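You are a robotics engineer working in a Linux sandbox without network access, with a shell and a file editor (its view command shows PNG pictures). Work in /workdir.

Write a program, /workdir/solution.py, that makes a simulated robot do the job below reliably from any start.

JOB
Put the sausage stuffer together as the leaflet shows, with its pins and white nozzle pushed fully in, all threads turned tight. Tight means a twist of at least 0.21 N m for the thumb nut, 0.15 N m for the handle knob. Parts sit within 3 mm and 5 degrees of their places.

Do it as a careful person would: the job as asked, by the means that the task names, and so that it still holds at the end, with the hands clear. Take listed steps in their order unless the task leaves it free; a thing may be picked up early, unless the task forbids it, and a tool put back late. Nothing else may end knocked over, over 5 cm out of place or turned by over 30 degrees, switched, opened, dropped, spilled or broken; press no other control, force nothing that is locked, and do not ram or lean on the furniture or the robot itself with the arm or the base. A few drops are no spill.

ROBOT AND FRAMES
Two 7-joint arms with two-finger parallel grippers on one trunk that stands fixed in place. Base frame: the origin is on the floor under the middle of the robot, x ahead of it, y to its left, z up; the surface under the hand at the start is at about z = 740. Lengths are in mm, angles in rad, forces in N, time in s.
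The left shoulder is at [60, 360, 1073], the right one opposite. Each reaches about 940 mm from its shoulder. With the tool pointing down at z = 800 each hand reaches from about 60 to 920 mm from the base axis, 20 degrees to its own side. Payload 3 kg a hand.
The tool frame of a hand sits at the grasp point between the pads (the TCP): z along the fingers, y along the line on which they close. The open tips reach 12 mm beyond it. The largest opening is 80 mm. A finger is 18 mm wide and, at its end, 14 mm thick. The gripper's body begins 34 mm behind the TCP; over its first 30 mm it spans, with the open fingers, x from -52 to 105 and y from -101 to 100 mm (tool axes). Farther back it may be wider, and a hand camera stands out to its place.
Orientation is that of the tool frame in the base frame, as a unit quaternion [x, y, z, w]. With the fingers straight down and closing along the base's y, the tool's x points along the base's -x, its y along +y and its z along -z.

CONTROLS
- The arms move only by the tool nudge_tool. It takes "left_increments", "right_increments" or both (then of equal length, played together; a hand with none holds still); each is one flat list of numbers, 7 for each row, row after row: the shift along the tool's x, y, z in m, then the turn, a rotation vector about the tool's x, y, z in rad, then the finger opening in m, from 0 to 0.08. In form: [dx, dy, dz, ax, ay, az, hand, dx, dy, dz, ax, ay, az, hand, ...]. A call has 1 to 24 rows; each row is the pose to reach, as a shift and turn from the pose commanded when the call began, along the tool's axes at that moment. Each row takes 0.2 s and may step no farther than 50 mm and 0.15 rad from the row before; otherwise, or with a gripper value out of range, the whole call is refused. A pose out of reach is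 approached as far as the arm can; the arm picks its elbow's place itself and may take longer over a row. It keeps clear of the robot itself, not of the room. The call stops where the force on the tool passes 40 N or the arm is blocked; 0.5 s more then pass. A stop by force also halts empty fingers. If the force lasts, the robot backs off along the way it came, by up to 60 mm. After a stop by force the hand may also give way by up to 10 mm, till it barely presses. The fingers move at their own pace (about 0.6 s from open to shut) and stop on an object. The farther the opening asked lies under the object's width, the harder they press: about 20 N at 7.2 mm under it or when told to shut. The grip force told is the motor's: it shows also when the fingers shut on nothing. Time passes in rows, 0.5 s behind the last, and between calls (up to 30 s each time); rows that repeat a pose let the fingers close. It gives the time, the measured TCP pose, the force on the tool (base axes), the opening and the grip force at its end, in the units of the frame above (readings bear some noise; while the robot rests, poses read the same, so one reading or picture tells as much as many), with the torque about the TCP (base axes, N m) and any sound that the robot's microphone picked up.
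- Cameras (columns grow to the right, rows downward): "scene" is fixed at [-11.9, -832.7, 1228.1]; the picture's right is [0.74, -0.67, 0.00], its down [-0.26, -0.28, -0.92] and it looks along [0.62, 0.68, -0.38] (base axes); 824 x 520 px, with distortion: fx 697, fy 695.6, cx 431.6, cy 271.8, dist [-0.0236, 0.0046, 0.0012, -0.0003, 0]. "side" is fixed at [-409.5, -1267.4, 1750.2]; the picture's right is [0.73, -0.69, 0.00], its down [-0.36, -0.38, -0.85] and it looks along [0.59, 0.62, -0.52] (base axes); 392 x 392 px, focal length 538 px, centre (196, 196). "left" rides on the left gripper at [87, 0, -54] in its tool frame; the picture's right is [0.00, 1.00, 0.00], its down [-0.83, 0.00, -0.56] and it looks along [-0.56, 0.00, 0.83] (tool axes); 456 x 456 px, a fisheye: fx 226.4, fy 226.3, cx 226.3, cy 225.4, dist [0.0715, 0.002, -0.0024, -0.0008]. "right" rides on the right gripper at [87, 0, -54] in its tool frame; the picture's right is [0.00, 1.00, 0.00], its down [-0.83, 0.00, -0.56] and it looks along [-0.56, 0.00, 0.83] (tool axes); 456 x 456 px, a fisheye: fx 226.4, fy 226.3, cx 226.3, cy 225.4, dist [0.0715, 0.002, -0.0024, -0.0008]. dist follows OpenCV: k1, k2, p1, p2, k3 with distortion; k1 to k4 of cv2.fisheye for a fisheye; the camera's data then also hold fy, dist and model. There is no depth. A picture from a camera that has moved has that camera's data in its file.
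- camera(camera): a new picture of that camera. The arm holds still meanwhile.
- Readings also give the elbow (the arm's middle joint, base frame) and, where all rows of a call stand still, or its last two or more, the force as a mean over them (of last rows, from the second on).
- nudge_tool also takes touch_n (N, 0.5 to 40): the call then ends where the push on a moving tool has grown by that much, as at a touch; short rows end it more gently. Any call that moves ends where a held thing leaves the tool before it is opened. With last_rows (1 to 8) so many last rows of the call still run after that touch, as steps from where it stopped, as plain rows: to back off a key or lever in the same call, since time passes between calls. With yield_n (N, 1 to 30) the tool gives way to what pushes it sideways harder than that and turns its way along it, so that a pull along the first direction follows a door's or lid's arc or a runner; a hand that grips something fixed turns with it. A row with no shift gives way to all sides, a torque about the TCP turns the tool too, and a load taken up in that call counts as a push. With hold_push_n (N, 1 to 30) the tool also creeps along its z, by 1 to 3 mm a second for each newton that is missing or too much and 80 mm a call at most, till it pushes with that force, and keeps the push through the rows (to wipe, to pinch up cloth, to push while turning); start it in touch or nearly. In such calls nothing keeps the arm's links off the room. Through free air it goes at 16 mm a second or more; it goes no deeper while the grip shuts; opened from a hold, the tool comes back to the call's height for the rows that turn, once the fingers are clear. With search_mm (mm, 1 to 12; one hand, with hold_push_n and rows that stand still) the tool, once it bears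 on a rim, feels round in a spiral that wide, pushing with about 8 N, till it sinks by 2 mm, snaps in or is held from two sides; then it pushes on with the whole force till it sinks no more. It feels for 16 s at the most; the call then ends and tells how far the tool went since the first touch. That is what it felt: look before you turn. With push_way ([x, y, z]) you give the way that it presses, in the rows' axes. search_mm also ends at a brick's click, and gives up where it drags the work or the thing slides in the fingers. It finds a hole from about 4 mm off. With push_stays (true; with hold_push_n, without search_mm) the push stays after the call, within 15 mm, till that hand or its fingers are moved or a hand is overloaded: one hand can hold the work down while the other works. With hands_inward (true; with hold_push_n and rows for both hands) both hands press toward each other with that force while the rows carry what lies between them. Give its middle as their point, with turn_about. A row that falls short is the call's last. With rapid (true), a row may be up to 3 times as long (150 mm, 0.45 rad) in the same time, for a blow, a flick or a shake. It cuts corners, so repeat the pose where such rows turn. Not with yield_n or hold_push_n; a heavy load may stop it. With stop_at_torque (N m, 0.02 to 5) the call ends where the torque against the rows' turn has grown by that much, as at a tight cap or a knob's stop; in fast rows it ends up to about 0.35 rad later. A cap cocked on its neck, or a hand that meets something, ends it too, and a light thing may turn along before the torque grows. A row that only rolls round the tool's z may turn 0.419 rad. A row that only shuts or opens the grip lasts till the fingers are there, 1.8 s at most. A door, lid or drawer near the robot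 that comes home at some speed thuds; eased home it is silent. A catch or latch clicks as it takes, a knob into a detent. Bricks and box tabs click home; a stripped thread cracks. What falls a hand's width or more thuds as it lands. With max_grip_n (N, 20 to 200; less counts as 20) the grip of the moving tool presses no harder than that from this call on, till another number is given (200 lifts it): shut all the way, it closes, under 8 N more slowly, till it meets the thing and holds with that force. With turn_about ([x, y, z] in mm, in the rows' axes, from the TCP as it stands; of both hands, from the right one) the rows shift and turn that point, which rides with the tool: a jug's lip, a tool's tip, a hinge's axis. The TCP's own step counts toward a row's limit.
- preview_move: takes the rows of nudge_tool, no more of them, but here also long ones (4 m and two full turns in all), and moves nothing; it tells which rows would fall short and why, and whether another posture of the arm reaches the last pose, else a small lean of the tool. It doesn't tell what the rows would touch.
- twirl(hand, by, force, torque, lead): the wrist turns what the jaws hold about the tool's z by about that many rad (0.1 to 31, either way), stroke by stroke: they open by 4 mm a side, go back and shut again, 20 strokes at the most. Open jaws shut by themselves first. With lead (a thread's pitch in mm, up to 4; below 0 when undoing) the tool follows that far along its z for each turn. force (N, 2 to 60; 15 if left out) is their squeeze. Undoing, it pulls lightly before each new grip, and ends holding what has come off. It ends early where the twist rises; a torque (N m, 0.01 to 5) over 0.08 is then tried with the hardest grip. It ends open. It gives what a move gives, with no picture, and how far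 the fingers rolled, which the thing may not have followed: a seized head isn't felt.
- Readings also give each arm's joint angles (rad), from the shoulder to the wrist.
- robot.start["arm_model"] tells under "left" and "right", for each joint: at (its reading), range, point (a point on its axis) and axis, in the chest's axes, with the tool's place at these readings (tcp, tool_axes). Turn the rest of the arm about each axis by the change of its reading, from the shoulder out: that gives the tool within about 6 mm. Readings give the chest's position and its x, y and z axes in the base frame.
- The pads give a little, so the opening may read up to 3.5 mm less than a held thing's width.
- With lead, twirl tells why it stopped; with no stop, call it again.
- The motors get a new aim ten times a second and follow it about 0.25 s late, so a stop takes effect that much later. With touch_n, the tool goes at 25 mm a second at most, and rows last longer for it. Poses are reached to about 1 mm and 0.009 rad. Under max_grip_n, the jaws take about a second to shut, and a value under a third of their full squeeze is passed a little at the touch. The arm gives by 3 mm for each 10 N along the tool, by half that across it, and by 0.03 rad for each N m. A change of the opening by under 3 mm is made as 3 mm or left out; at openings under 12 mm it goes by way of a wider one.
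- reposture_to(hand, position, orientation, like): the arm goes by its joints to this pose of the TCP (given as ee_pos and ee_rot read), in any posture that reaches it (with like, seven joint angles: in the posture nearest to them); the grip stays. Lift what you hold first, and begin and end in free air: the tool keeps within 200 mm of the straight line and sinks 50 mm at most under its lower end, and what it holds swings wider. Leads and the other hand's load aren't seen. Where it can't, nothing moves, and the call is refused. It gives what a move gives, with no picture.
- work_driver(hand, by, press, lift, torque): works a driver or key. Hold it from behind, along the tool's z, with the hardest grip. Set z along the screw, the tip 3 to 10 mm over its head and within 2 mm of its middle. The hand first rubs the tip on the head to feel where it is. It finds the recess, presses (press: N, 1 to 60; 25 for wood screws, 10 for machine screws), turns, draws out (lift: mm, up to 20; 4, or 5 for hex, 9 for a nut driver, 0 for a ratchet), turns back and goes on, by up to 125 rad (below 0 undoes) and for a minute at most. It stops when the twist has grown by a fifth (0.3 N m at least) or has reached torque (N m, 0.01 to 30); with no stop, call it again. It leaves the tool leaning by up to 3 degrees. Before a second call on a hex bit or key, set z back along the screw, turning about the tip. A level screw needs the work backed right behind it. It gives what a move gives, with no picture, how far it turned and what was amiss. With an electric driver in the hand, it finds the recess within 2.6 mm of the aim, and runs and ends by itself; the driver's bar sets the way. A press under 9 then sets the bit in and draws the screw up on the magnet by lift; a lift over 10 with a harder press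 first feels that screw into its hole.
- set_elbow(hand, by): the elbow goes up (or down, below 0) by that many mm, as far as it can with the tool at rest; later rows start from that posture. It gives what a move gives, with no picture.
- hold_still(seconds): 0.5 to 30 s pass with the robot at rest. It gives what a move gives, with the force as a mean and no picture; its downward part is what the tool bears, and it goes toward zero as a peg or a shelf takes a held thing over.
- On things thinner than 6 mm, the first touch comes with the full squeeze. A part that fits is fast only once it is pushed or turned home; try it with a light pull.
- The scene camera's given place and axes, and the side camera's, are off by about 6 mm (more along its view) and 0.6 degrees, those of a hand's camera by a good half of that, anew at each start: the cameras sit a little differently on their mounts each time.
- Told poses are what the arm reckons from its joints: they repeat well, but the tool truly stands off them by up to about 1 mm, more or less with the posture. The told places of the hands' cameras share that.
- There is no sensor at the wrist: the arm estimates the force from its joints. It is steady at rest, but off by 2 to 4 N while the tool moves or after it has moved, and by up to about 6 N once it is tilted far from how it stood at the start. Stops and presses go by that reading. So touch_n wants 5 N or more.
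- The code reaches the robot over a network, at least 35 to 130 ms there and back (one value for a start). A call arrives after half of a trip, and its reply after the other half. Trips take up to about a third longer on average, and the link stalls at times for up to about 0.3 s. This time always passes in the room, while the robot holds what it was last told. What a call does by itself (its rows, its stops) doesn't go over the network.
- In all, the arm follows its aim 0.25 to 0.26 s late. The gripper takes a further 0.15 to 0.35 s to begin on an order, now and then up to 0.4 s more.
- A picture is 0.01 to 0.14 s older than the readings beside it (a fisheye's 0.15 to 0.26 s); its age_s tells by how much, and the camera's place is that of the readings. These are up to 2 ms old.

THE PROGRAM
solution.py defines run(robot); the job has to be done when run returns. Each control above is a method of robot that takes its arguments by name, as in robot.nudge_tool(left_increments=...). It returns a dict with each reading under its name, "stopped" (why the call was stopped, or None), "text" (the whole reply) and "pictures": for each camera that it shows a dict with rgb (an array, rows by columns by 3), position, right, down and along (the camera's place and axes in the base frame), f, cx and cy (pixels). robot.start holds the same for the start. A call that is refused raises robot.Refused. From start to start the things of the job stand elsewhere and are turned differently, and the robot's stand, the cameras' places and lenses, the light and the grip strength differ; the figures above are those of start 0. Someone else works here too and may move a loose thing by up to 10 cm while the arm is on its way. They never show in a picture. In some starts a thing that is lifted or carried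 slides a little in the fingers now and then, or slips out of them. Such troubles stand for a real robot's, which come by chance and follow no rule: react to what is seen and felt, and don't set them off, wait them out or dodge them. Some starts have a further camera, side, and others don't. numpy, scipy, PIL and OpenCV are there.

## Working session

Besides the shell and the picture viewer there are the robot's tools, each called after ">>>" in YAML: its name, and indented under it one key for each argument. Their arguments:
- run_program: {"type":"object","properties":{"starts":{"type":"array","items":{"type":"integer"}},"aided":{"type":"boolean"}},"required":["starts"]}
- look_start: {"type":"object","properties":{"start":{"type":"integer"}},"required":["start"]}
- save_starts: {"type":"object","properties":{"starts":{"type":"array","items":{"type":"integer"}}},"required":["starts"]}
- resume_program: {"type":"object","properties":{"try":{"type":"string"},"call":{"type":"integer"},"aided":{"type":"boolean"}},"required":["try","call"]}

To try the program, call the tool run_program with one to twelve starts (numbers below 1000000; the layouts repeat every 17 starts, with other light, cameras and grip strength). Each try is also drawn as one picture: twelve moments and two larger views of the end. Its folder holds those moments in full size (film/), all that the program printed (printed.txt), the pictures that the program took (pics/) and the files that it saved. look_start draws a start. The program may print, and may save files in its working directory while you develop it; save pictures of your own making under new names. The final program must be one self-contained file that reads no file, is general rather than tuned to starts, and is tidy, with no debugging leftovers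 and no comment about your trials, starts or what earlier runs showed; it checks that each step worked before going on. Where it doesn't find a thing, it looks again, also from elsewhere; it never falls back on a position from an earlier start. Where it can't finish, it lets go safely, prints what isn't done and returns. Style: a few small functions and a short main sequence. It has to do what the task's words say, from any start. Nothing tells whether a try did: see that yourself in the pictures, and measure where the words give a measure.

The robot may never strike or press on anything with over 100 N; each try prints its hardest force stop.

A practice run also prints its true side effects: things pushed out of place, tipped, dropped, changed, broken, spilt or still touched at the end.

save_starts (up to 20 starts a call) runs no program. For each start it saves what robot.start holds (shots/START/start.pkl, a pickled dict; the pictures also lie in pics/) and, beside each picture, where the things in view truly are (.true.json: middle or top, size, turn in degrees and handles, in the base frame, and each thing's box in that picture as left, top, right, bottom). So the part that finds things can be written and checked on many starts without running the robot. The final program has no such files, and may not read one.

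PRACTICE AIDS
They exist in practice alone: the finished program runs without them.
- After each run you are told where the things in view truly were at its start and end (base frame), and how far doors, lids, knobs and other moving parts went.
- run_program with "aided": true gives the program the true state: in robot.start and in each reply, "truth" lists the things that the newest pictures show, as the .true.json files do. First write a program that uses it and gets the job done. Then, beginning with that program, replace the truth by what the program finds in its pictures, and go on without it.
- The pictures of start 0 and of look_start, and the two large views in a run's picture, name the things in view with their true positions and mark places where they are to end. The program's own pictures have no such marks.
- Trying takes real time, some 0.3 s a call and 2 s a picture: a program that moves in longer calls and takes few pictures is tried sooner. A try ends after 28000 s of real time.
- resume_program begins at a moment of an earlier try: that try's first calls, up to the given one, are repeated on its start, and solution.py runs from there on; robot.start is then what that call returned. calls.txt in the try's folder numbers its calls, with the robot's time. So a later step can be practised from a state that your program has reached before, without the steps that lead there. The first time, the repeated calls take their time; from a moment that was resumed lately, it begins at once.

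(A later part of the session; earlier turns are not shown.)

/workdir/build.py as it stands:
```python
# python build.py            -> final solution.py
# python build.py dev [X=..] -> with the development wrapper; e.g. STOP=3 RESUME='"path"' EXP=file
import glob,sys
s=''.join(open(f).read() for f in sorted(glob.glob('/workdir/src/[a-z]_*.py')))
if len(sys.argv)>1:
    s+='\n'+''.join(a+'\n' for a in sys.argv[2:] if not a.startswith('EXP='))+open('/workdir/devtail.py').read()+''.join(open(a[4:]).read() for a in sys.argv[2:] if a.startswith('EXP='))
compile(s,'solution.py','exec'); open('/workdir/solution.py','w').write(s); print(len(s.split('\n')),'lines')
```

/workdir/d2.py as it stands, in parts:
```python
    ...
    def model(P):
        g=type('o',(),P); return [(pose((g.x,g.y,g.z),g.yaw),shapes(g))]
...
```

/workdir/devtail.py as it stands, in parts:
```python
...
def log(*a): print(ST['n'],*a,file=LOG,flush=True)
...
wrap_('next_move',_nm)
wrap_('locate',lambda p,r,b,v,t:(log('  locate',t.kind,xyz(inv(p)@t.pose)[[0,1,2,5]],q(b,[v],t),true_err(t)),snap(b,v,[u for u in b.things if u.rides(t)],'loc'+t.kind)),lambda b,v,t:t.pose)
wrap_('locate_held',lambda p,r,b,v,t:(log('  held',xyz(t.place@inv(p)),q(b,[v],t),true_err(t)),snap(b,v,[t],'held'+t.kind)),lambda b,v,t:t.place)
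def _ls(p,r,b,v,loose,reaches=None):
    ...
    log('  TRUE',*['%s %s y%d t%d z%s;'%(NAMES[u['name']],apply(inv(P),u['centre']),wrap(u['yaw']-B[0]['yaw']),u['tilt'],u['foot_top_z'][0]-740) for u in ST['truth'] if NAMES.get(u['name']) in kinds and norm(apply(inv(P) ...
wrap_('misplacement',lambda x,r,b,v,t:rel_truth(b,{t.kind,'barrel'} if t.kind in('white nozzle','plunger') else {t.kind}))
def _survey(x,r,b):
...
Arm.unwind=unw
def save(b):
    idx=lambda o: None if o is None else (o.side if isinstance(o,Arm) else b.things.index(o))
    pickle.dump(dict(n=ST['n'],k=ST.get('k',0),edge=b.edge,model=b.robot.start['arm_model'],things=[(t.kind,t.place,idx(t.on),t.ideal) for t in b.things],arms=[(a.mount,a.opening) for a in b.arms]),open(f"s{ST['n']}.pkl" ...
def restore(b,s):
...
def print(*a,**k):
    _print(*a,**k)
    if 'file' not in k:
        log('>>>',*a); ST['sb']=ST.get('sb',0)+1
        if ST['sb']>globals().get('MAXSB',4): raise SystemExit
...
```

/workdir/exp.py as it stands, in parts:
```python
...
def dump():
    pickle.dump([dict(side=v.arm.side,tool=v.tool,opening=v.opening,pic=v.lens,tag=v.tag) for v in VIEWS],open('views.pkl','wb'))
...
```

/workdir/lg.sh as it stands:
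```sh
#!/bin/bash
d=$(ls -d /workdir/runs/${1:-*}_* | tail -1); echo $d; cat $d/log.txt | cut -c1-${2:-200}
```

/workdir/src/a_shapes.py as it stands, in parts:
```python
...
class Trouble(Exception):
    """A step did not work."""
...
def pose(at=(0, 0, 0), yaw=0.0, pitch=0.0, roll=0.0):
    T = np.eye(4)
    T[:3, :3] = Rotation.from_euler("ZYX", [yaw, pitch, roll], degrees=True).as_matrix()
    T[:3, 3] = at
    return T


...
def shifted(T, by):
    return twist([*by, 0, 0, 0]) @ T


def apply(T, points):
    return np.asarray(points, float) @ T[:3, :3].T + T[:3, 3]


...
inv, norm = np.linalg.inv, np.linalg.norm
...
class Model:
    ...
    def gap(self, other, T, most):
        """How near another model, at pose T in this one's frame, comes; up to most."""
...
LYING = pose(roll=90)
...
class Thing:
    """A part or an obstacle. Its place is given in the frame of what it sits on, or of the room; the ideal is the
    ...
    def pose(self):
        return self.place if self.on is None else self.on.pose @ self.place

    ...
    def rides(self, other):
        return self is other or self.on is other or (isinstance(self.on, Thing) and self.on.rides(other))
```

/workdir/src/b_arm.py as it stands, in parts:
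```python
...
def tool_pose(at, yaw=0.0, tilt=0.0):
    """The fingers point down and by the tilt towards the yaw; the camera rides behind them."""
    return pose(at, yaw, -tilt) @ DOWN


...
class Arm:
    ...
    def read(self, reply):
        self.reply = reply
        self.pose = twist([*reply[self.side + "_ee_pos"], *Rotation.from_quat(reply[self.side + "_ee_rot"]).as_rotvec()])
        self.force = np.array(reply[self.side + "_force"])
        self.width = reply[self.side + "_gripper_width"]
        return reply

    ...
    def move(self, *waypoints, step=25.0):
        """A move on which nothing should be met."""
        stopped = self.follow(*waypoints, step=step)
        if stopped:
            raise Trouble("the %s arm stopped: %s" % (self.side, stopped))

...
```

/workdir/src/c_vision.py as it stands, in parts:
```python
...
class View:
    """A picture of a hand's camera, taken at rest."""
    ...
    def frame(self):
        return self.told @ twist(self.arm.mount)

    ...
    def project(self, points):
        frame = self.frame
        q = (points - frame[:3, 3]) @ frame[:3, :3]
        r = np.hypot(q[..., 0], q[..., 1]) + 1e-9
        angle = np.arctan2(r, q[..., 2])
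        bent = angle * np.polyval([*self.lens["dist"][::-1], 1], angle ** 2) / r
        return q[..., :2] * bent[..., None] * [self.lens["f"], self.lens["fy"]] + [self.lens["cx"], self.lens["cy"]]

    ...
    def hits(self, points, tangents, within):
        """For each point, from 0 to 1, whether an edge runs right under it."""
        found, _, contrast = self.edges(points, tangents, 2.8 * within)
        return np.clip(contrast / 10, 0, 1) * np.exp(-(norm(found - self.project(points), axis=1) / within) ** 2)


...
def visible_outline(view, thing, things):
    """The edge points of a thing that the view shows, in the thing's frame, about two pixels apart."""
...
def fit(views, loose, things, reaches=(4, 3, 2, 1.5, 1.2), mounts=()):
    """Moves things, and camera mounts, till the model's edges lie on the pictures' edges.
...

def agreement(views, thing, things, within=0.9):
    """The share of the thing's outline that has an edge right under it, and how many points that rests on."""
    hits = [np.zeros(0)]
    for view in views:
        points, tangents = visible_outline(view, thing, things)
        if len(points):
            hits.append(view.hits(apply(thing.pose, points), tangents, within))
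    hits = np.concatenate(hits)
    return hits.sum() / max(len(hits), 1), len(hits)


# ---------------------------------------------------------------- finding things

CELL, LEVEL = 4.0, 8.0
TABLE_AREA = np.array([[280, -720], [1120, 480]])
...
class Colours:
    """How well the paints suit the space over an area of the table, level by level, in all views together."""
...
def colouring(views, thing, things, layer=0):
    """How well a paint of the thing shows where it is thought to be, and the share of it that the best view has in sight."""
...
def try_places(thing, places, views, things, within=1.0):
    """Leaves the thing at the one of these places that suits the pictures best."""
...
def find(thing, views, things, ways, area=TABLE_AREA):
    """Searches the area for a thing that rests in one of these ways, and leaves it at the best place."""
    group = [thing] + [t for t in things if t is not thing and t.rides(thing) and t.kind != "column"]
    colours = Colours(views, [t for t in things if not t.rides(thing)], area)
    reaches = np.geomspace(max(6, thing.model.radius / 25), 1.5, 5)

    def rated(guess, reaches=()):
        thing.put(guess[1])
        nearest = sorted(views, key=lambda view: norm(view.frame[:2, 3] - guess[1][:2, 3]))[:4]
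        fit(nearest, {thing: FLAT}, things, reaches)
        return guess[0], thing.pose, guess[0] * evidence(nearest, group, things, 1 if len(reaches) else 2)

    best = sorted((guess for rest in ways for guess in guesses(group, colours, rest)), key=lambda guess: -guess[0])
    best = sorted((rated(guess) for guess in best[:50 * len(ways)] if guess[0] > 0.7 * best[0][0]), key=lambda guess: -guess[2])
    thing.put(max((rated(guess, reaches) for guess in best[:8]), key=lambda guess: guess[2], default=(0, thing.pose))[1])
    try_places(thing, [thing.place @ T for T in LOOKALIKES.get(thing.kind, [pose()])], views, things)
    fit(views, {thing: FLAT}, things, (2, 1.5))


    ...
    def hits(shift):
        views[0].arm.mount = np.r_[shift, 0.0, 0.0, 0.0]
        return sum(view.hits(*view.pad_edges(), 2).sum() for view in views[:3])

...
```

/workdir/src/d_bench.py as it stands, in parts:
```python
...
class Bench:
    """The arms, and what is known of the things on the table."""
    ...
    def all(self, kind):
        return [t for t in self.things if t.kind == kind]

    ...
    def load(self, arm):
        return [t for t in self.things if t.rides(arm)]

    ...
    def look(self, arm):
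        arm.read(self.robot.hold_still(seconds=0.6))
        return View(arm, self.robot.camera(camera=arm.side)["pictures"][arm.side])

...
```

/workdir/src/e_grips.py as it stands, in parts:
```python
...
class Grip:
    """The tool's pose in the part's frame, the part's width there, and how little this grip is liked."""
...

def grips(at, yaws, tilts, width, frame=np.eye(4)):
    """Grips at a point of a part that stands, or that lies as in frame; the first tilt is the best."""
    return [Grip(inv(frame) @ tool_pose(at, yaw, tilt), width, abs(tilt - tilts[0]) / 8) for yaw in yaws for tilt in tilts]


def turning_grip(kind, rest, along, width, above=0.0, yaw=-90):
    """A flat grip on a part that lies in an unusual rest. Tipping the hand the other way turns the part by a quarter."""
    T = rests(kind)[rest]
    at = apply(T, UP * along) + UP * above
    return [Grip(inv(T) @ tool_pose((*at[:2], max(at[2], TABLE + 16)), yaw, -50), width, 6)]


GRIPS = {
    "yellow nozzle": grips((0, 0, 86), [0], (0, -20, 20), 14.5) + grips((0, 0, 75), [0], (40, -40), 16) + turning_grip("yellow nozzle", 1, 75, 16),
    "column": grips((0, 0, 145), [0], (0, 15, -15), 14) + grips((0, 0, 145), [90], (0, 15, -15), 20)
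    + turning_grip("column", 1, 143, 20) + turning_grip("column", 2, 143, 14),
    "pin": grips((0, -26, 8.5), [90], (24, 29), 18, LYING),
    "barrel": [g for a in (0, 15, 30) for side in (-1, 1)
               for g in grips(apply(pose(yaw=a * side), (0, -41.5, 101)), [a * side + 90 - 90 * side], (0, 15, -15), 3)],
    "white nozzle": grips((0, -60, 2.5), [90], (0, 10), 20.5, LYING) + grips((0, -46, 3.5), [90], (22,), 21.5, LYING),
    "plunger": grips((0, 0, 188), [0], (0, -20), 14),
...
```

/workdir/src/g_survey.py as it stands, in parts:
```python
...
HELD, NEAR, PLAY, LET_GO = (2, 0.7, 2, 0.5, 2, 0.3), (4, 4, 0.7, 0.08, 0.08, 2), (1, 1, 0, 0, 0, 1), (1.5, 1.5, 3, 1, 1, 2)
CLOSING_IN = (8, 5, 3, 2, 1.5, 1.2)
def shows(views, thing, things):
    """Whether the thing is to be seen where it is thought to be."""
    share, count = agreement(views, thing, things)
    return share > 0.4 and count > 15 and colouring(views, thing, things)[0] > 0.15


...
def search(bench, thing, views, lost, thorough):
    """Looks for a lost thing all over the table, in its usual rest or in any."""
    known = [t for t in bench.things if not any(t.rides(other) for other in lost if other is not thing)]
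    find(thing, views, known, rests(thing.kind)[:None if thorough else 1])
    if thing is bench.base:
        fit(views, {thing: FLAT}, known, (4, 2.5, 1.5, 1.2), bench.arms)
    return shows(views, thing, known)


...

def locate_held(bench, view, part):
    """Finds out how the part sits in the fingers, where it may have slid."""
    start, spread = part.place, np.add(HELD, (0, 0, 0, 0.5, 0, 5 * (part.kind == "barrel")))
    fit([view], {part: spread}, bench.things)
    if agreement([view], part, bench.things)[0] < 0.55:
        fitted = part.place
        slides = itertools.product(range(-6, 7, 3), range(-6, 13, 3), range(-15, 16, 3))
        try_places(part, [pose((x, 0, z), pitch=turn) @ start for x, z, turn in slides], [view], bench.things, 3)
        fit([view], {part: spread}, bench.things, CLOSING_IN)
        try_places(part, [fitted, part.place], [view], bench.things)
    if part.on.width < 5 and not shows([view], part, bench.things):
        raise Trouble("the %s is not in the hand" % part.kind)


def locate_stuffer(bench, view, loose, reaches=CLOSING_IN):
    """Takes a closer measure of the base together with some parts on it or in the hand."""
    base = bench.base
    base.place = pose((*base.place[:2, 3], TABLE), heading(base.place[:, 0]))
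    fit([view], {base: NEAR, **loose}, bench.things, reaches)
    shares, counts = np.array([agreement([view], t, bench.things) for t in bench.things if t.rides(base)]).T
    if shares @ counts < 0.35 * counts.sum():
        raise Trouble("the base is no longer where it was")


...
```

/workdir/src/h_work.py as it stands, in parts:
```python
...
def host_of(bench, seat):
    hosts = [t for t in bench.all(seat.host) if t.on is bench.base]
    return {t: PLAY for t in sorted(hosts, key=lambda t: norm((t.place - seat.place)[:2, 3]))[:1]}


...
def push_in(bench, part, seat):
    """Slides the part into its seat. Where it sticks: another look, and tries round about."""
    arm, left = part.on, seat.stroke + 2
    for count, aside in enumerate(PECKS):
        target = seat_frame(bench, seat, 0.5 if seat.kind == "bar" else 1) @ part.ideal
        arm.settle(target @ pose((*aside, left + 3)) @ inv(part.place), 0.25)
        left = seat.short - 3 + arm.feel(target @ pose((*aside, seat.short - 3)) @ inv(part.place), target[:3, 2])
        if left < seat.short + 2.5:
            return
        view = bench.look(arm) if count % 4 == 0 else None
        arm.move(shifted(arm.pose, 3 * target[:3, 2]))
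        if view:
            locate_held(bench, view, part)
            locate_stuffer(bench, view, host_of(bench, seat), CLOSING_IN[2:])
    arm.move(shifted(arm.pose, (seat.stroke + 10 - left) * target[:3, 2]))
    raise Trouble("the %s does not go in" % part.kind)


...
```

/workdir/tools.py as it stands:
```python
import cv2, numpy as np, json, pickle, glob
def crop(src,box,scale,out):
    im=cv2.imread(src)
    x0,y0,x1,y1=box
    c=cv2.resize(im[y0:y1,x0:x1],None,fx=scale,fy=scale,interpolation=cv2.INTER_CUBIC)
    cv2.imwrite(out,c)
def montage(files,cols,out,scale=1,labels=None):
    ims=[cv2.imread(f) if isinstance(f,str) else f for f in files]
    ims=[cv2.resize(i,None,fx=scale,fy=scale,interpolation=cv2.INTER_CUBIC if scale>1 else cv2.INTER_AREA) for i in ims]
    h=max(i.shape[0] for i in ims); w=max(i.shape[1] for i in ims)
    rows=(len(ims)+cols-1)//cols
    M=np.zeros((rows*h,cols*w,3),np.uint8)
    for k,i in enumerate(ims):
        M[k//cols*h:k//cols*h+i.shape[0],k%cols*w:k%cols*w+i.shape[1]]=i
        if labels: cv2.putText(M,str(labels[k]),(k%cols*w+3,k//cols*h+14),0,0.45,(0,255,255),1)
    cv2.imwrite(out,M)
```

>>> run_program:
  starts: [16]
  aided: true

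```text
start 16: the program ran to its end; ended at 190 s after 121 calls; force stops 0; side effects: none; picture: runs/038_start16/film.png
truly, at the start (base frame, mm): stuffer base middle [641.0, -36.0, 768.0], turned -91.0 degrees; column middle [620.0, 245.0, 834.0], turned -95.0 degrees; lock pin middle [531.0, -205.0, 748.0], turned 172.0 degrees; column middle [616.0, 190.0, 834.0], turned -95.0 degrees; lock pin middle [659.0, -223.0, 748.0], turned -116.0 degrees; stuffer barrel middle [746.0, -371.0, 797.0], turned -173.0 degrees; wide nozzle middle [547.0, 203.0, 770.0], turned -76.0 degrees; plunger middle [464.0, -474.0, 850.0], turned -43.0 degrees; barrel cover middle [476.0, -19.0, 754.0], turned 178.0 degrees; cross bar middle [718.0, 263.0, 746.0], turned 94.0 degrees; plunger handle middle [445.0, 218.0, 748.0], turned 180.0 degrees; narrow nozzle middle [611.0, 138.0, 827.0], turned -95.0 degrees; thumb nut middle [592.0, -260.0, 751.0], turned -159.0 degrees; thumb nut middle [449.0, 145.0, 751.0], turned 111.0 degrees; handle knob middle [455.0, -146.0, 752.0], turned 165.0 degrees; parts holder middle [579.0, 198.0, 767.0], turned -95.0 degrees
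truly, at the end (base frame, mm): stuffer base middle [641.0, -36.0, 768.0], turned -91.0 degrees; column middle [646.0, 52.0, 844.0], turned -91.0 degrees; lock pin middle [531.0, -205.0, 748.0], turned 172.0 degrees; column middle [616.0, 162.0, 834.0], turned -102.0 degrees; lock pin middle [659.0, -223.0, 748.0], turned -116.0 degrees; stuffer barrel middle [746.0, -371.0, 797.0], turned -173.0 degrees; wide nozzle middle [550.0, 189.0, 770.0], turned -83.0 degrees; plunger middle [464.0, -474.0, 850.0], turned -43.0 degrees; barrel cover middle [476.0, -19.0, 754.0], turned 178.0 degrees; cross bar middle [718.0, 263.0, 746.0], turned 94.0 degrees; plunger handle middle [445.0, 218.0, 748.0], turned 180.0 degrees; narrow nozzle middle [694.0, -103.0, 813.0], turned -121.0 degrees; thumb nut middle [592.0, -260.0, 751.0], turned -159.0 degrees; thumb nut middle [449.0, 145.0, 751.0], turned 111.0 degrees; handle knob middle [455.0, -146.0, 752.0], turned 165.0 degrees; parts holder middle [581.0, 180.0, 767.0], turned -102.0 degrees
Setback: the column is no longer where it was
Setback: no way to bring the column to its place
```

```bash
cd /workdir; ./lg.sh; ls runs/038_start16 | head -50
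```

```text
/workdir/runs/038_start16
29 SURVEY done t 38/43 [ 3.9  1.7  1.0 -0.2 -0.3  0.5] [ 7.2  1.3  6.6 -0.2  0.4  0.2]
29 STEP 0 yellow nozzle
29 PLAN yellow nozzle SEAT right from [612.0 136.0] grip 3 cost 0 t 38/45
33   locate yellow nozzle [ 0.8 -2.0  0.0  0.1] agr 0.55/233 col 0.83 true-est [-3.0  2.0 -0.0] yaw -95.0 tilt 0
36   locate yellow nozzle [ 1.4  0.4  0.0 -0.2] agr 0.54/505 col 0.67 true-est [-3.0  0.0 -0.0] yaw -95.0 tilt 0
38   feel left -0.1 free F [-1.6 -1.7  1.9]
40   take True width 16.5
43   held [ 0.9 -1.0 -3.2 -1.3 -0.3  0.1] agr 0.68/402 col 0.60 true-est [-1.0  1.0 -3.0] yaw -117.0 tilt 40
43   stuffer [-0.0  1.7  0.1 -0.1] agr 0.72/1116
46   held [-0.6  0.1  0.6 -0.0  0.2  0.0] agr 0.72/402 col 0.42 true-est [-1.0  2.0 -2.0] yaw -122.0 tilt 0
46   stuffer [-0.7  0.2  0.1  0.0] agr 0.60/1414
49   held [ 0.5 -0.2  0.2 -0.0 -0.0  0.0] agr 0.69/403 col 0.39 true-est [-1.0  2.0 -1.0] yaw -121.0 tilt 0
49   stuffer [ 0.1 -0.1 -0.3 -0.0] agr 0.63/1406
53   feel left 4.5 touch F [-1.9 -1.7  2.2]
57   stuffer [-0.1  0.1 -0.2 -0.0] agr 0.65/1792 yellow nozzle [-0.0  0.4  2.1  0.0 -0.4 -0.0] agr 0.63/477 col 0.48
57   TRUE yellow nozzle [66.1 50.2 74.0] y-30 t0 z16.0;
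57 STEP 1 column
57 PLAN column SEAT left from [618.0 190.0] grip 0 cost 0 t 93/88
61   locate column [ 2.4 -3.1  0.0  0.3] agr 0.70/223 col 0.11 true-est [1.0 2.0 0.0] yaw -95.0 tilt 0
61   take None width 38.0
61 >>> Setback: the column is no longer where it was
87   search column True [ 991.2 -165.7  750.0    1.0  -90.0    1.0] agr 0.47/267 col 0.42
87 SURVEY done t 143/124 [ 4.2  1.7  0.9 -0.2 -0.3  0.5] [ 7.2  1.3  6.6 -0.2  0.4  0.2]
87 STEP 1 column
87 PLAN column SEAT left from [620.0 244.0] grip 0 cost 0 t 143/128
90   locate column [ 1.1 -1.1  0.0 -0.1] agr 0.70/223 col 0.16 true-est [1.0 2.0 0.0] yaw -95.0 tilt 0
93   locate column [-0.2  0.9  0.0  0.4] agr 0.70/359 col 0.20 true-est [-0.0  2.0  0.0] yaw -95.0 tilt 0
95   feel left -0.1 free F [ 0.4  0.7 -0.7]
97   take True width 14.0
100   held [ 0.8  0.3 -0.1 -0.2  3.9 -0.1] agr 0.87/566 col 0.26 true-est [ 0.0  2.0 -1.0] yaw -91.0 tilt 4
100   stuffer [ 0.4 -0.7  0.6 -0.0] agr 0.69/879
103   held [ 0.1  0.3  0.4  0.1 -0.0 -0.1] agr 0.87/567 col 0.15 true-est [ 0.0  2.0 -0.0] yaw -91.0 tilt 1
103   stuffer [-0.3  0.5 -0.2  0.1] agr 0.67/993
106   held [ 0.0 -0.2 -0.0  0.0 -0.1 -0.1] agr 0.84/568 col 0.15 true-est [-1.0  2.0 -0.0] yaw -91.0 tilt 0
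106   stuffer [ 0.1 -0.1  0.3 -0.0] agr 0.67/1010
110   feel left 43.4 touch F [ 1.2  4.1 -0.8]
113   held [-1.8 -0.0  0.3  0.2  1.1  0.1] agr 0.84/551 col 0.17 true-est [ 0.0  2.0 -0.0] yaw -91.0 tilt 1
113   stuffer [-0.0  0.1  0.0 -0.1] agr 0.62/968
117   feel left 3.2 free F [-0.3  1.8  3.6]
121   stuffer [ 0.2 -0.2 -0.4  0.0] agr 0.73/1296 column [ 0.6  0.1 -1.0  0.0  0.3  0.2] agr 0.88/326 col 0.06
121   TRUE column [-88.1  -0.5 104.0] y0 t0 z16.0;
121 STEP 2 column
121 >>> Setback: no way to bring the column to its place
121 EXIT
121 END t 189/182
calls.txt
film
film.png
log.txt
o0033_locyellow_nozzle.jpg
o0036_locyellow_nozzle.jpg
o0043_heldyellow_nozzle.jpg
o0043_stuffer.jpg
o0046_heldyellow_nozzle.jpg
o0046_stuffer.jpg
o0049_heldyellow_nozzle.jpg
o0049_stuffer.jpg
o0057_stuffer.jpg
o0061_loccolumn.jpg
o0090_loccolumn.jpg
o0093_loccolumn.jpg
o0100_heldcolumn.jpg
o0100_stuffer.jpg
o0103_heldcolumn.jpg
o0103_stuffer.jpg
o0106_heldcolumn.jpg
o0106_stuffer.jpg
o0113_heldcolumn.jpg
o0113_stuffer.jpg
o0121_stuffer.jpg
pics
printed.txt
s121.pkl
s29.pkl
s57.pkl
s87.pkl
solution.py
views29.pkl
views87.pkl
```

```bash
cd /workdir; python -c "
from tools import *
d='runs/038_start16/'
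montage([d+f for f in('o0036_locyellow_nozzle.jpg','o0049_stuffer.jpg','o0106_stuffer.jpg','o0113_stuffer.jpg')],2,'v/m.png')"
```

```text
(no output)
```

View /workdir/v/m.png

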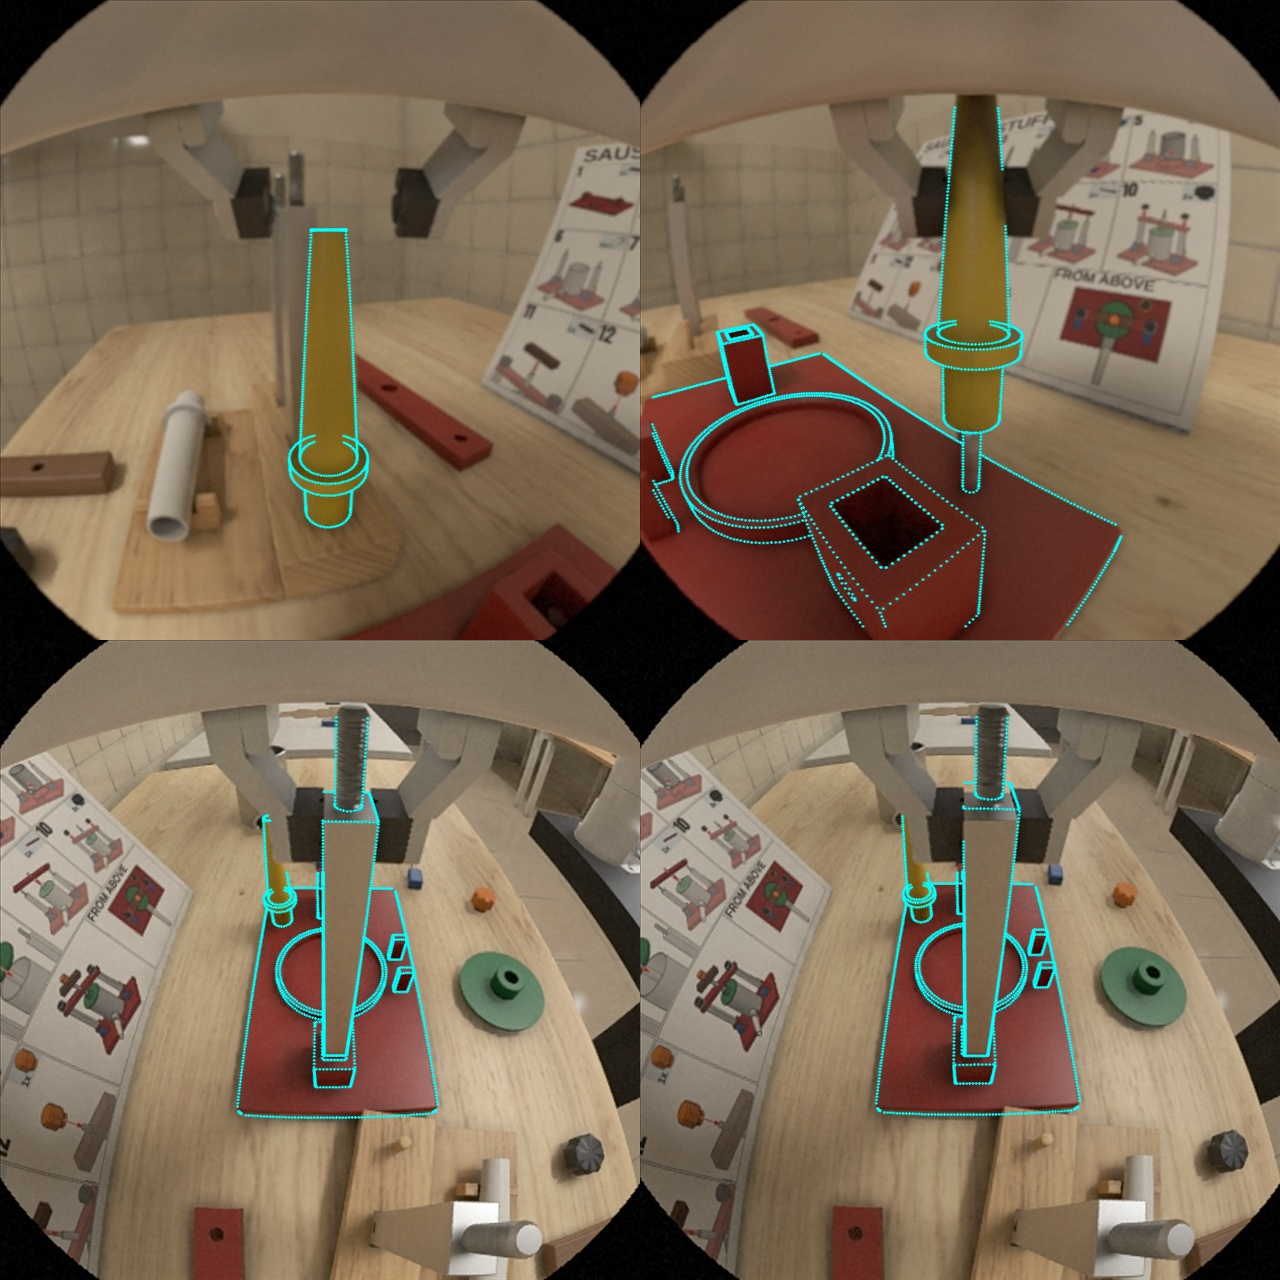

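```bash
cd /workdir; export OMP_NUM_THREADS=1; python - <<'EOF'
p='src/g_survey.py'; s=open(p).read()
s=s.replace('''    return share > 0.4 and count > 15 and colouring(views, thing, things)[0] > 0.15
''','''    return count > 15 and (share > 0.5 if thing.kind == "column" else share > 0.4 and colouring(views, thing, things)[0] > 0.15)
''')
s=s.replace('''    known = [t for t in bench.things if not any(t.rides(other) for other in lost if other is not thing)]
    find(''','''    known, before = [t for t in bench.things if not any(t.rides(other) for other in lost if other is not thing)], (thing.place, thing.on)
    find(''')
s=s.replace('''    return shows(views, thing, known)
''','''    if shows(views, thing, known):
        return True
    thing.place, thing.on = before
    return False
''')
open(p,'w').write(s)
p='src/c_vision.py'; s=open(p).read()
s=s.replace('''    colours = Colours(views, [t for t in things if not t.rides(thing)], area)
''','''    others = [t for t in things if not t.rides(thing)]
    colours = Colours(views, others, area)
''')
s=s.replace('''    best = sorted((rated(guess) for guess in best[:50''','''    best = [guess for guess in best[:200] if all(t.model.gap(thing.model, inv(t.pose) @ guess[1], 0) > -4 for t in others)]
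    best = sorted((rated(guess) for guess in best[:50''')
open(p,'w').write(s)
p='src/e_grips.py'; s=open(p).read()
s=s.replace('''def grips(at, yaws, tilts, width, frame=np.eye(4)):
    """Grips at a point of a part that stands, or that lies as in frame; the first tilt is the best."""
    return [Grip(inv(frame) @ tool_pose(at, yaw, tilt), width, abs(tilt - tilts[0]) / 8) for yaw in yaws for tilt in tilts]''','''def grips(at, yaws, tilts, width, frame=np.eye(4), cost=0):
    """Grips at a point of a part that stands, or that lies as in frame; the first tilt is the best."""
    return [Grip(inv(frame) @ tool_pose(at, yaw, tilt), width, cost + abs(tilt - tilts[0]) / 8) for yaw in yaws for tilt in tilts]''')
s=s.replace('''grips((0, 0, 75), [0], (40, -40), 16) + turning_grip("yellow nozzle", 1, 75, 16),''','''grips((0, 0, 75), [0], (40, -40), 16, cost=4)
    + turning_grip("yellow nozzle", 1, 75, 16),''')
s=s.replace("(22,), 21.5, LYING)","(22,), 21.5, LYING, 2)")
open(p,'w').write(s)
EOF
python build.py dev MAXSB=2
```

```text
1584 lines
```

>>> run_program:
  starts: [16]
  aided: true

```text
start 16: the program ran to its end; ended at 228 s after 191 calls; force stops 0; side effects: stuff column is still touched; picture: runs/039_start16/film.png
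truly, at the start (base frame, mm): stuffer base middle [641.0, -36.0, 768.0], turned -91.0 degrees; column middle [620.0, 245.0, 834.0], turned -95.0 degrees; lock pin middle [531.0, -205.0, 748.0], turned 172.0 degrees; column middle [616.0, 190.0, 834.0], turned -95.0 degrees; lock pin middle [659.0, -223.0, 748.0], turned -116.0 degrees; stuffer barrel middle [746.0, -371.0, 797.0], turned -173.0 degrees; wide nozzle middle [547.0, 203.0, 770.0], turned -76.0 degrees; plunger middle [464.0, -474.0, 850.0], turned -43.0 degrees; barrel cover middle [476.0, -19.0, 754.0], turned 178.0 degrees; cross bar middle [718.0, 263.0, 746.0], turned 94.0 degrees; plunger handle middle [445.0, 218.0, 748.0], turned 180.0 degrees; narrow nozzle middle [611.0, 138.0, 827.0], turned -95.0 degrees; thumb nut middle [592.0, -260.0, 751.0], turned -159.0 degrees; thumb nut middle [449.0, 145.0, 751.0], turned 111.0 degrees; handle knob middle [455.0, -146.0, 752.0], turned 165.0 degrees; parts holder middle [579.0, 198.0, 767.0], turned -95.0 degrees
truly, at the end (base frame, mm): stuffer base middle [641.0, -36.0, 768.0], turned -91.0 degrees; column middle [620.0, 245.0, 834.0], turned -95.0 degrees; lock pin middle [531.0, -205.0, 748.0], turned 172.0 degrees; column middle [424.0, -275.0, 828.0], turned 150.0 degrees; lock pin middle [659.0, -223.0, 748.0], turned -116.0 degrees; stuffer barrel middle [746.0, -371.0, 797.0], turned -173.0 degrees; wide nozzle middle [547.0, 203.0, 770.0], turned -76.0 degrees; plunger middle [464.0, -474.0, 850.0], turned -43.0 degrees; barrel cover middle [476.0, -19.0, 754.0], turned 178.0 degrees; cross bar middle [718.0, 263.0, 746.0], turned 94.0 degrees; plunger handle middle [445.0, 218.0, 748.0], turned 180.0 degrees; narrow nozzle middle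 [695.0, -102.0, 813.0], turned -121.0 degrees; thumb nut middle [592.0, -260.0, 751.0], turned -159.0 degrees; thumb nut middle [449.0, 145.0, 751.0], turned 111.0 degrees; handle knob middle [455.0, -146.0, 752.0], turned 165.0 degrees
Setback: the column does not go in
Setback: the column came down on something
Setback: the column came down on something
```

```bash
cd /workdir; ./lg.sh | grep -v "^[0-9]*   stuffer.*[0-9]/[0-9]*$" | cut -c1-170 | tail -n +18
```

```text
64   locate column [-0.6  0.2  0.0 -0.1] agr 0.73/222 col 0.22 true-est [1.0 1.0 0.0] yaw -95.0 tilt 0
66   feel left -0.5 free F [-0.5  0.5 -1.0]
68   take True width 7.5
71   held [-0.8 -0.0  1.0  0.1 -0.2 -0.0] agr 0.81/537 col 0.17 true-est [  0.0   2.0 -19.0] yaw -91.0 tilt 0
74   held [ 0.1  0.2  0.2 -0.1 -0.0 -0.1] agr 0.81/534 col 0.14 true-est [  1.0   3.0 -20.0] yaw -91.0 tilt 0
77   held [-0.5 -0.4  0.2  0.1 -0.2  0.0] agr 0.82/530 col 0.14 true-est [  1.0   3.0 -20.0] yaw -91.0 tilt 0
81   feel left 21.8 touch F [ 1.6  1.0 -1.5]
84   held [ 0.2  0.1 -0.2  0.2 -0.1 -0.1] agr 0.77/440 col 0.14 true-est [  1.0   2.0 -19.0] yaw -91.0 tilt 0
88   feel left 21.9 touch F [0.9 1.1 0.5]
93   feel left 21.6 touch F [0.2 1.9 1.0]
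98   feel left 22.0 touch F [-0.5  0.6 -0.5]
103   feel left 21.6 touch F [ 0.2  0.7 -1.1]
106   held [ 0.6  0.3  0.5  0.4 -0.0 -0.2] agr 0.77/442 col 0.12 true-est [ -0.0   2.0 -19.0] yaw -91.0 tilt 0
110   feel left 20.8 touch F [ 1.0 -0.2 -1.0]
115   feel left 20.9 touch F [-0.8 -0.2 -0.8]
120   feel left 20.8 touch F [-1.7 -0.9 -2.2]
125   feel left 20.7 touch F [-2.0  1.3 -0.8]
128   held [ 0.1 -0.0 -0.7  0.0 -0.6 -0.1] agr 0.77/443 col 0.12 true-est [  0.0   2.0 -18.0] yaw -90.0 tilt 0
132   feel left 21.1 touch F [-0.2  1.5 -1.5]
137   feel left 21.3 touch F [-1.0  2.4 -1.3]
142   feel left 20.6 touch F [-1.1  0.4 -1.0]
147   feel left 20.5 touch F [ 0.1 -0.4 -0.6]
150   held [ 0.4 -0.5 -0.5  0.4 -0.5 -0.2] agr 0.77/439 col 0.10 true-est [ -0.0   3.0 -19.0] yaw -91.0 tilt 0
154   feel left 20.9 touch F [-0.9 -0.6  1.0]
159   feel left 23.7 touch F [-1.9  1.9 -0.3]
164   feel left 20.9 touch F [ 0.8 -0.2 -0.2]
169   feel left 20.5 touch F [-3.0 -0.7 -0.5]
172   held [-0.7  0.3  0.7  0.3 -1.1 -0.1] agr 0.77/435 col 0.12 true-est [  1.0   2.0 -17.0] yaw -91.0 tilt 0
176   feel left 19.9 touch F [0.3 0.4 0.2]
178 >>> Setback: the column does not go in
183   held [-0.3  0.3  0.7 -1.2  0.9  0.2] agr 0.74/544 col 0.23 true-est [  2.0  -0.0 -16.0] yaw 180.0 tilt 1
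185   feel left 18.7 touch F [ 0.0  2.1 -0.5]
185 >>> Setback: the column came down on something
189   held [-0.6  0.2 -0.1 -0.1  0.6  0.2] agr 0.85/501 col 0.30 true-est [  2.0  -0.0 -17.0] yaw 151.0 tilt 1
191   feel left 18.7 touch F [0.5 1.9 0.0]
191 >>> Setback: the column came down on something
191 EXIT
191 END t 228/249
```

```bash
cd /workdir; ls runs/039_start16/pics | head -30 | tr '\n' ' '; ls runs/039_start16/*.pkl; cat runs/039_start16/pics/$(ls runs/039_start16/pics | grep -v true | grep json | tail -1); python -c "
from tools import *
d='runs/039_start16/'
montage([d+f for f in('o0071_heldcolumn.jpg','o0084_heldcolumn.jpg')],2,'v/m.png')"; ./lg.sh | sed -n 14,20p
```

```text
000_left.json 000_left.png 000_right.json 000_right.png 000_scene.json 000_scene.png 000_side.json 000_side.png 008_right.json 008_right.png 012_right.json 012_right.png 016_right.json 016_right.png 019_right.json 019_right.png 024_left.json 024_left.png 028_left.json 028_left.png 031_left.json 031_left.png 035_left.json 035_left.png 041_right.json 041_right.png 044_right.json 044_right.png 053_right.json 053_right.png runs/039_start16/s29.pkl
runs/039_start16/s57.pkl
runs/039_start16/views29.pkl
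{"position": [497.0, -317.5, 990.8], "right": [-0.499, -0.8666, 0.0079], "down": [-0.7273, 0.4238, 0.5397], "along": [-0.4711, 0.2636, -0.8418], "f": 226.4, "cx": 226.3, "cy": 225.4, "fy": 226.3, "dist": [0.0715, 0.002, -0.0024, -0.0008], "model": "fisheye", "age_s": 0.213}49   stuffer [-0.2 -0.2  0.0 -0.1] agr 0.68/1237
53   feel left 5.4 touch F [-1.7 -1.3  1.2]
57   stuffer [0.2 0.1 0.0 0.1] agr 0.68/1726 yellow nozzle [ 0.4  0.4  3.0 -0.2  0.1  0.0] agr 0.64/493 col 0.76
57   TRUE yellow nozzle [65.1 50.1 74.0] y-30 t0 z16.0;
57 STEP 1 column
57 PLAN column SEAT left from [618.0 189.0] grip 0 cost 0 t 94/91
61   locate column [ 1.4 -2.8  0.0  0.3] agr 0.68/223 col 0.12 true-est [1.0 2.0 0.0] yaw -95.0 tilt 0
```

View /workdir/v/m.png

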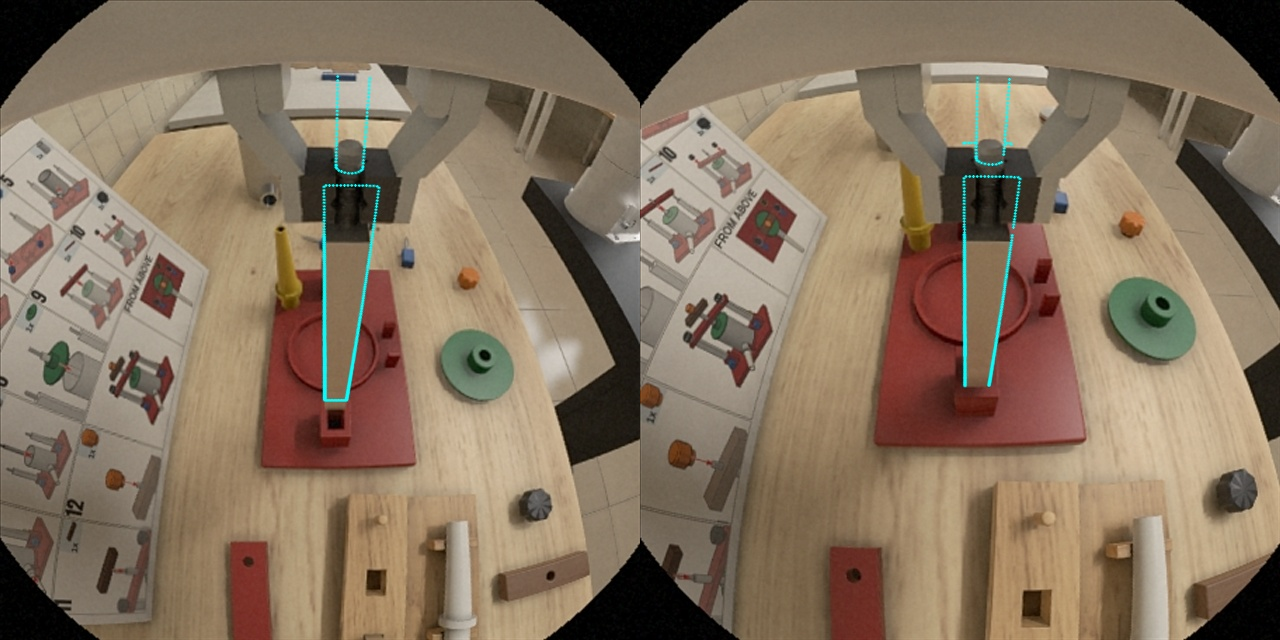

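```bash
cd /workdir; export OMP_NUM_THREADS=1; cat >> dev.py <<'EOF'
class FR: pass
def load_state(f):
    s=pickle.load(open(f,'rb')); r=FR(); r.start=pickle.load(open('/workdir/shots/0/start.pkl','rb')); b=Bench(r)
    b.things=[Thing(k,p) for k,p,_,_ in s['things']]; b.edge=s['edge']
    for t,(_,_,o,i) in zip(b.things,s['things']): t.ideal=i; t.on=None if o is None else (b.things[o] if isinstance(o,int) else b.arms[o=='left'])
    for a,(m,o) in zip(b.arms,s['arms']): a.mount,a.opening=m,o
    if 'view' in s:
        d=s['view']; a=b.arms[d['side']=='left']; a.pose,a.width=d['tool'],d['opening']; b.view=View(a,d['pic'])
    return b
def view_at(b,run,call,width):
    d=glob.glob(f'/workdir/runs/{run}_*')[0]; calls=[l.split() for l in open(d+'/calls.txt')]
    n=sum(c[3]=='camera' for c in calls[:call]); f=[f for f in sorted(glob.glob(d+'/pics/*.png'),key=lambda f:int(f.split('/')[-1].split('_')[0])) if '/000_' not in f][n-1]
    pic=json.load(open(f[:-3]+'json')); pic['rgb']=cv2.imread(f)[...,::-1]; a=b.arms['left' in f]; a.width=width
    D=[x for x in pickle.load(open(sorted(glob.glob(d+'/views*.pkl'))[0],'rb')) if x['side']==a.side][0]; a.pose=D['tool']; K=inv(View(a,D['pic']).told)@D['tool']
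    a.pose=View(a,pic).told@K; return View(a,pic)
EOF
cat > t9.py <<'EOF'
exec(open('dev.py').read())
import time
b=load_state('runs/039_start16/s57.pkl'); part=b.all('column')[1]
def agr(v,t,within,weigh):
    P,Tn=visible_outline(v,t,b.things); P=apply(t.pose,P); w=norm(v.project(P+Tn)-v.project(P),axis=1) if weigh else np.ones(len(P))
    return v.hits(P,Tn,within)@w/w.sum()
for run,call,w in(('039',71,7.5),('039',84,7.5),('039',183,7.5),('038',103,14)):
    v=view_at(b,run,call,w); part.place,part.on=inv(GRIPS['column'][0].tool),v.arm
    fit([v],{part:HELD},b.things); p0=part.place; t0=time.time()
    for weigh in(0,1):
        r=[]
        for z in range(-4,29,2): part.place=pose((0,0,z))@p0; r.append(agr(v,part,1.5,weigh))
        print(run,call,np.array(r))
    print(time.time()-t0)
EOF
python t9.py
```

```text
039 71 [0.75 0.8  0.81 0.8  0.8  0.8  0.83 0.83 0.84 0.86 0.87 0.87 0.91 0.85 0.85 0.84 0.81]
039 71 [0.6  0.65 0.66 0.66 0.67 0.67 0.72 0.72 0.73 0.77 0.77 0.76 0.84 0.75 0.76 0.75 0.71]
0.15411162376403809
039 84 [0.77 0.79 0.81 0.79 0.79 0.81 0.82 0.82 0.84 0.86 0.86 0.87 0.91 0.88 0.85 0.86 0.84]
039 84 [0.63 0.63 0.66 0.65 0.65 0.68 0.7  0.7  0.73 0.79 0.77 0.78 0.88 0.8  0.77 0.79 0.76]
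0.12916994094848633
039 183 [0.78 0.84 0.85 0.82 0.81 0.8  0.81 0.79 0.8  0.79 0.79 0.84 0.81 0.79 0.78 0.77 0.74]
039 183 [0.69 0.74 0.76 0.71 0.71 0.71 0.74 0.71 0.73 0.73 0.72 0.83 0.77 0.75 0.73 0.73 0.7 ]
0.16247987747192383
038 103 [0.85 0.87 0.91 0.86 0.86 0.85 0.85 0.86 0.84 0.85 0.84 0.83 0.81 0.79 0.77 0.77 0.75]
038 103 [0.81 0.82 0.89 0.8  0.82 0.79 0.78 0.8  0.77 0.78 0.76 0.74 0.72 0.69 0.67 0.66 0.64]
0.16607666015625
```

```bash
cd /workdir; export OMP_NUM_THREADS=1; python - <<'EOF'
p='src/c_vision.py'; s=open(p).read()
old=s[s.index('def agreement'):s.index('# ---------------------------------------------------------------- finding things')]
new='''def agreement(views, thing, things, within=0.9):
    """The share of the thing's outline that has an edge right under it, and how many points that rests on."""
    hit, length, count = 0, 1e-9, 0
    for view in views:
        points, tangents = visible_outline(view, thing, things)
        if len(points):
            points = apply(thing.pose, points)
            lengths = norm(view.project(points + tangents) - view.project(points), axis=1)
            lengths *= norm(apply(thing.pose, thing.model.middle) - view.frame[:3, 3])
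            hit, length, count = hit + view.hits(points, tangents, within) @ lengths, length + lengths.sum(), count + len(points)
    return hit / length, count


'''
open(p,'w').write(s.replace(old,new))
p='src/g_survey.py'; s=open(p).read()
old=s[s.index('def locate_held'):s.index('def locate_stuffer')]
new='''def locate_held(bench, view, part):
    """Finds out how the part sits in the fingers, where it may have slid or turned."""
    spread = np.add(HELD, (0, 0, 0, 0.5, 0, 5 * (part.kind == "barrel")))
    fit([view], {part: spread}, bench.things, CLOSING_IN[1:])
    drops = [pose(-view.tool[2, :3] * [depth, 0, depth]) for depth in range(-3, 30)]
    swings = [pose((x, 0, z), pitch=turn) for x, z, turn in itertools.product(range(-9, 10, 3), range(-3, 19, 3), range(-24, 25, 4))]
    for slides, within in ((drops, 1.5), (swings, 3)):
        fitted = part.place
        try_places(part, [T @ fitted for T in slides], [view], bench.things, within)
        fit([view], {part: spread}, bench.things, CLOSING_IN[1:])
        try_places(part, [fitted, part.place], [view], bench.things)
        if agreement([view], part, bench.things)[0] > 0.55:
            break
    if part.on.width < 5 and not shows([view], part, bench.things):
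        raise Trouble("the %s is not in the hand" % part.kind)


'''
open(p,'w').write(s.replace(old,new))
p='src/h_work.py'; s=open(p).read()
old=s[s.index('        if left < seat.short + 2.5:'):s.index('    arm.move(shifted(arm.pose, (seat.stroke')]
new='''        if left > seat.short + 2.5 and count % 4 == 0:
            view = bench.look(arm)
            locate_held(bench, view, part)
            locate_stuffer(bench, view, host_of(bench, seat), CLOSING_IN[2:])
            left = (inv(target) @ part.pose)[2, 3]
        if left <= seat.short + 2.5:
            return
        arm.move(shifted(arm.pose, 3 * target[:3, 2]))
'''
open(p,'w').write(s.replace(old,new))
p='devtail.py'; s=open(p).read()
s=s.replace("def save(b):","def save(b,v=None,name='s'):").replace("pickle.dump(dict(n=ST['n'],","pickle.dump(dict(**({'view':dict(side=v.arm.side,tool=v.tool,opening=v.opening,pic=v.lens),'truth':ST['truth']} if v else {}),n=ST['n'],").replace('''open(f"s{ST['n']}.pkl",'wb'))''','''open(f"{name}{ST['n']}.pkl",'wb'))''')
s=s.replace("'held'+t.kind)),lambda b,v,t:t.place)","'held'+t.kind)),lambda b,v,t:(save(b,v,'h'),t.place)[1])")
s=s.replace("'loc'+t.kind)),lambda b,v,t:t.pose)","'loc'+t.kind)),lambda b,v,t:(save(b,v,'l'),t.pose)[1])")
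s=s.replace("else {t.kind}))","else {t.kind}),lambda b,v,t:save(b,v,'m'))")
open(p,'w').write(s)
EOF
cat > lg.sh <<'EOF'
#!/bin/bash
# lg.sh [run] [from call] : compact log
d=$(ls -d /workdir/runs/${1:-*}_* | tail -1); echo $d; awk -v n=${2:-0} '$1+0>=n || $1!~/^[0-9]/' $d/log.txt | grep -v "^[0-9]*   stuffer.*[0-9]/[0-9]*$" | sed 's/  */ /g; s/\[ /[/g; s/\.0\([] ]\)/\1/g; s/true-est/e/; s/ yaw [-0-9]*//; s/tilt /t/; s/agr //g' | cut -c1-${3:-170}
EOF
python build.py dev MAXSB=2
```

```text
1590 lines
```

>>> run_program:
  starts: [16]
  aided: true

```text
start 16: the program ran to its end; ended at 408 s after 301 calls; force stops 0; side effects: stuff pin is still touched; picture: runs/040_start16/film.png
truly, at the start (base frame, mm): stuffer base middle [641.0, -36.0, 768.0], turned -91.0 degrees; column middle [620.0, 245.0, 834.0], turned -95.0 degrees; lock pin middle [531.0, -205.0, 748.0], turned 172.0 degrees; column middle [616.0, 190.0, 834.0], turned -95.0 degrees; lock pin middle [659.0, -223.0, 748.0], turned -116.0 degrees; stuffer barrel middle [746.0, -371.0, 797.0], turned -173.0 degrees; wide nozzle middle [547.0, 203.0, 770.0], turned -76.0 degrees; plunger middle [464.0, -474.0, 850.0], turned -43.0 degrees; barrel cover middle [476.0, -19.0, 754.0], turned 178.0 degrees; cross bar middle [718.0, 263.0, 746.0], turned 94.0 degrees; plunger handle middle [445.0, 218.0, 748.0], turned 180.0 degrees; narrow nozzle middle [611.0, 138.0, 827.0], turned -95.0 degrees; thumb nut middle [592.0, -260.0, 751.0], turned -159.0 degrees; thumb nut middle [449.0, 145.0, 751.0], turned 111.0 degrees; handle knob middle [455.0, -146.0, 752.0], turned 165.0 degrees; parts holder middle [579.0, 198.0, 767.0], turned -95.0 degrees
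truly, at the end (base frame, mm): stuffer base middle [641.0, -36.0, 768.0], turned -91.0 degrees; column middle [644.0, -124.0, 844.0], turned -91.0 degrees; lock pin middle [583.0, 52.0, 792.0], turned -91.0 degrees; column middle [647.0, 52.0, 844.0], turned -91.0 degrees; lock pin middle [659.0, -223.0, 748.0], turned -116.0 degrees; stuffer barrel middle [746.0, -371.0, 797.0], turned -173.0 degrees; wide nozzle middle [547.0, 203.0, 770.0], turned -76.0 degrees; plunger middle [464.0, -474.0, 850.0], turned -43.0 degrees; barrel cover middle [476.0, -19.0, 754.0], turned 178.0 degrees; cross bar middle [718.0, 263.0, 746.0], turned 94.0 degrees; plunger handle middle [445.0, 218.0, 748.0], turned 180.0 degrees; narrow nozzle middle [695.0, -103.0, 813.0], turned -122.0 degrees; thumb nut middle [592.0, -260.0, 751.0], turned -159.0 degrees; thumb nut middle [449.0, 145.0, 751.0], turned 111.0 degrees; handle knob middle [455.0, -146.0, 752.0], turned 165.0 degrees; parts holder middle [579.0, 198.0, 767.0], turned -95.0 degrees
Setback: the fingers came down on something at the pin
Setback: the pin does not go in
Setback: no place to put the pin down
```

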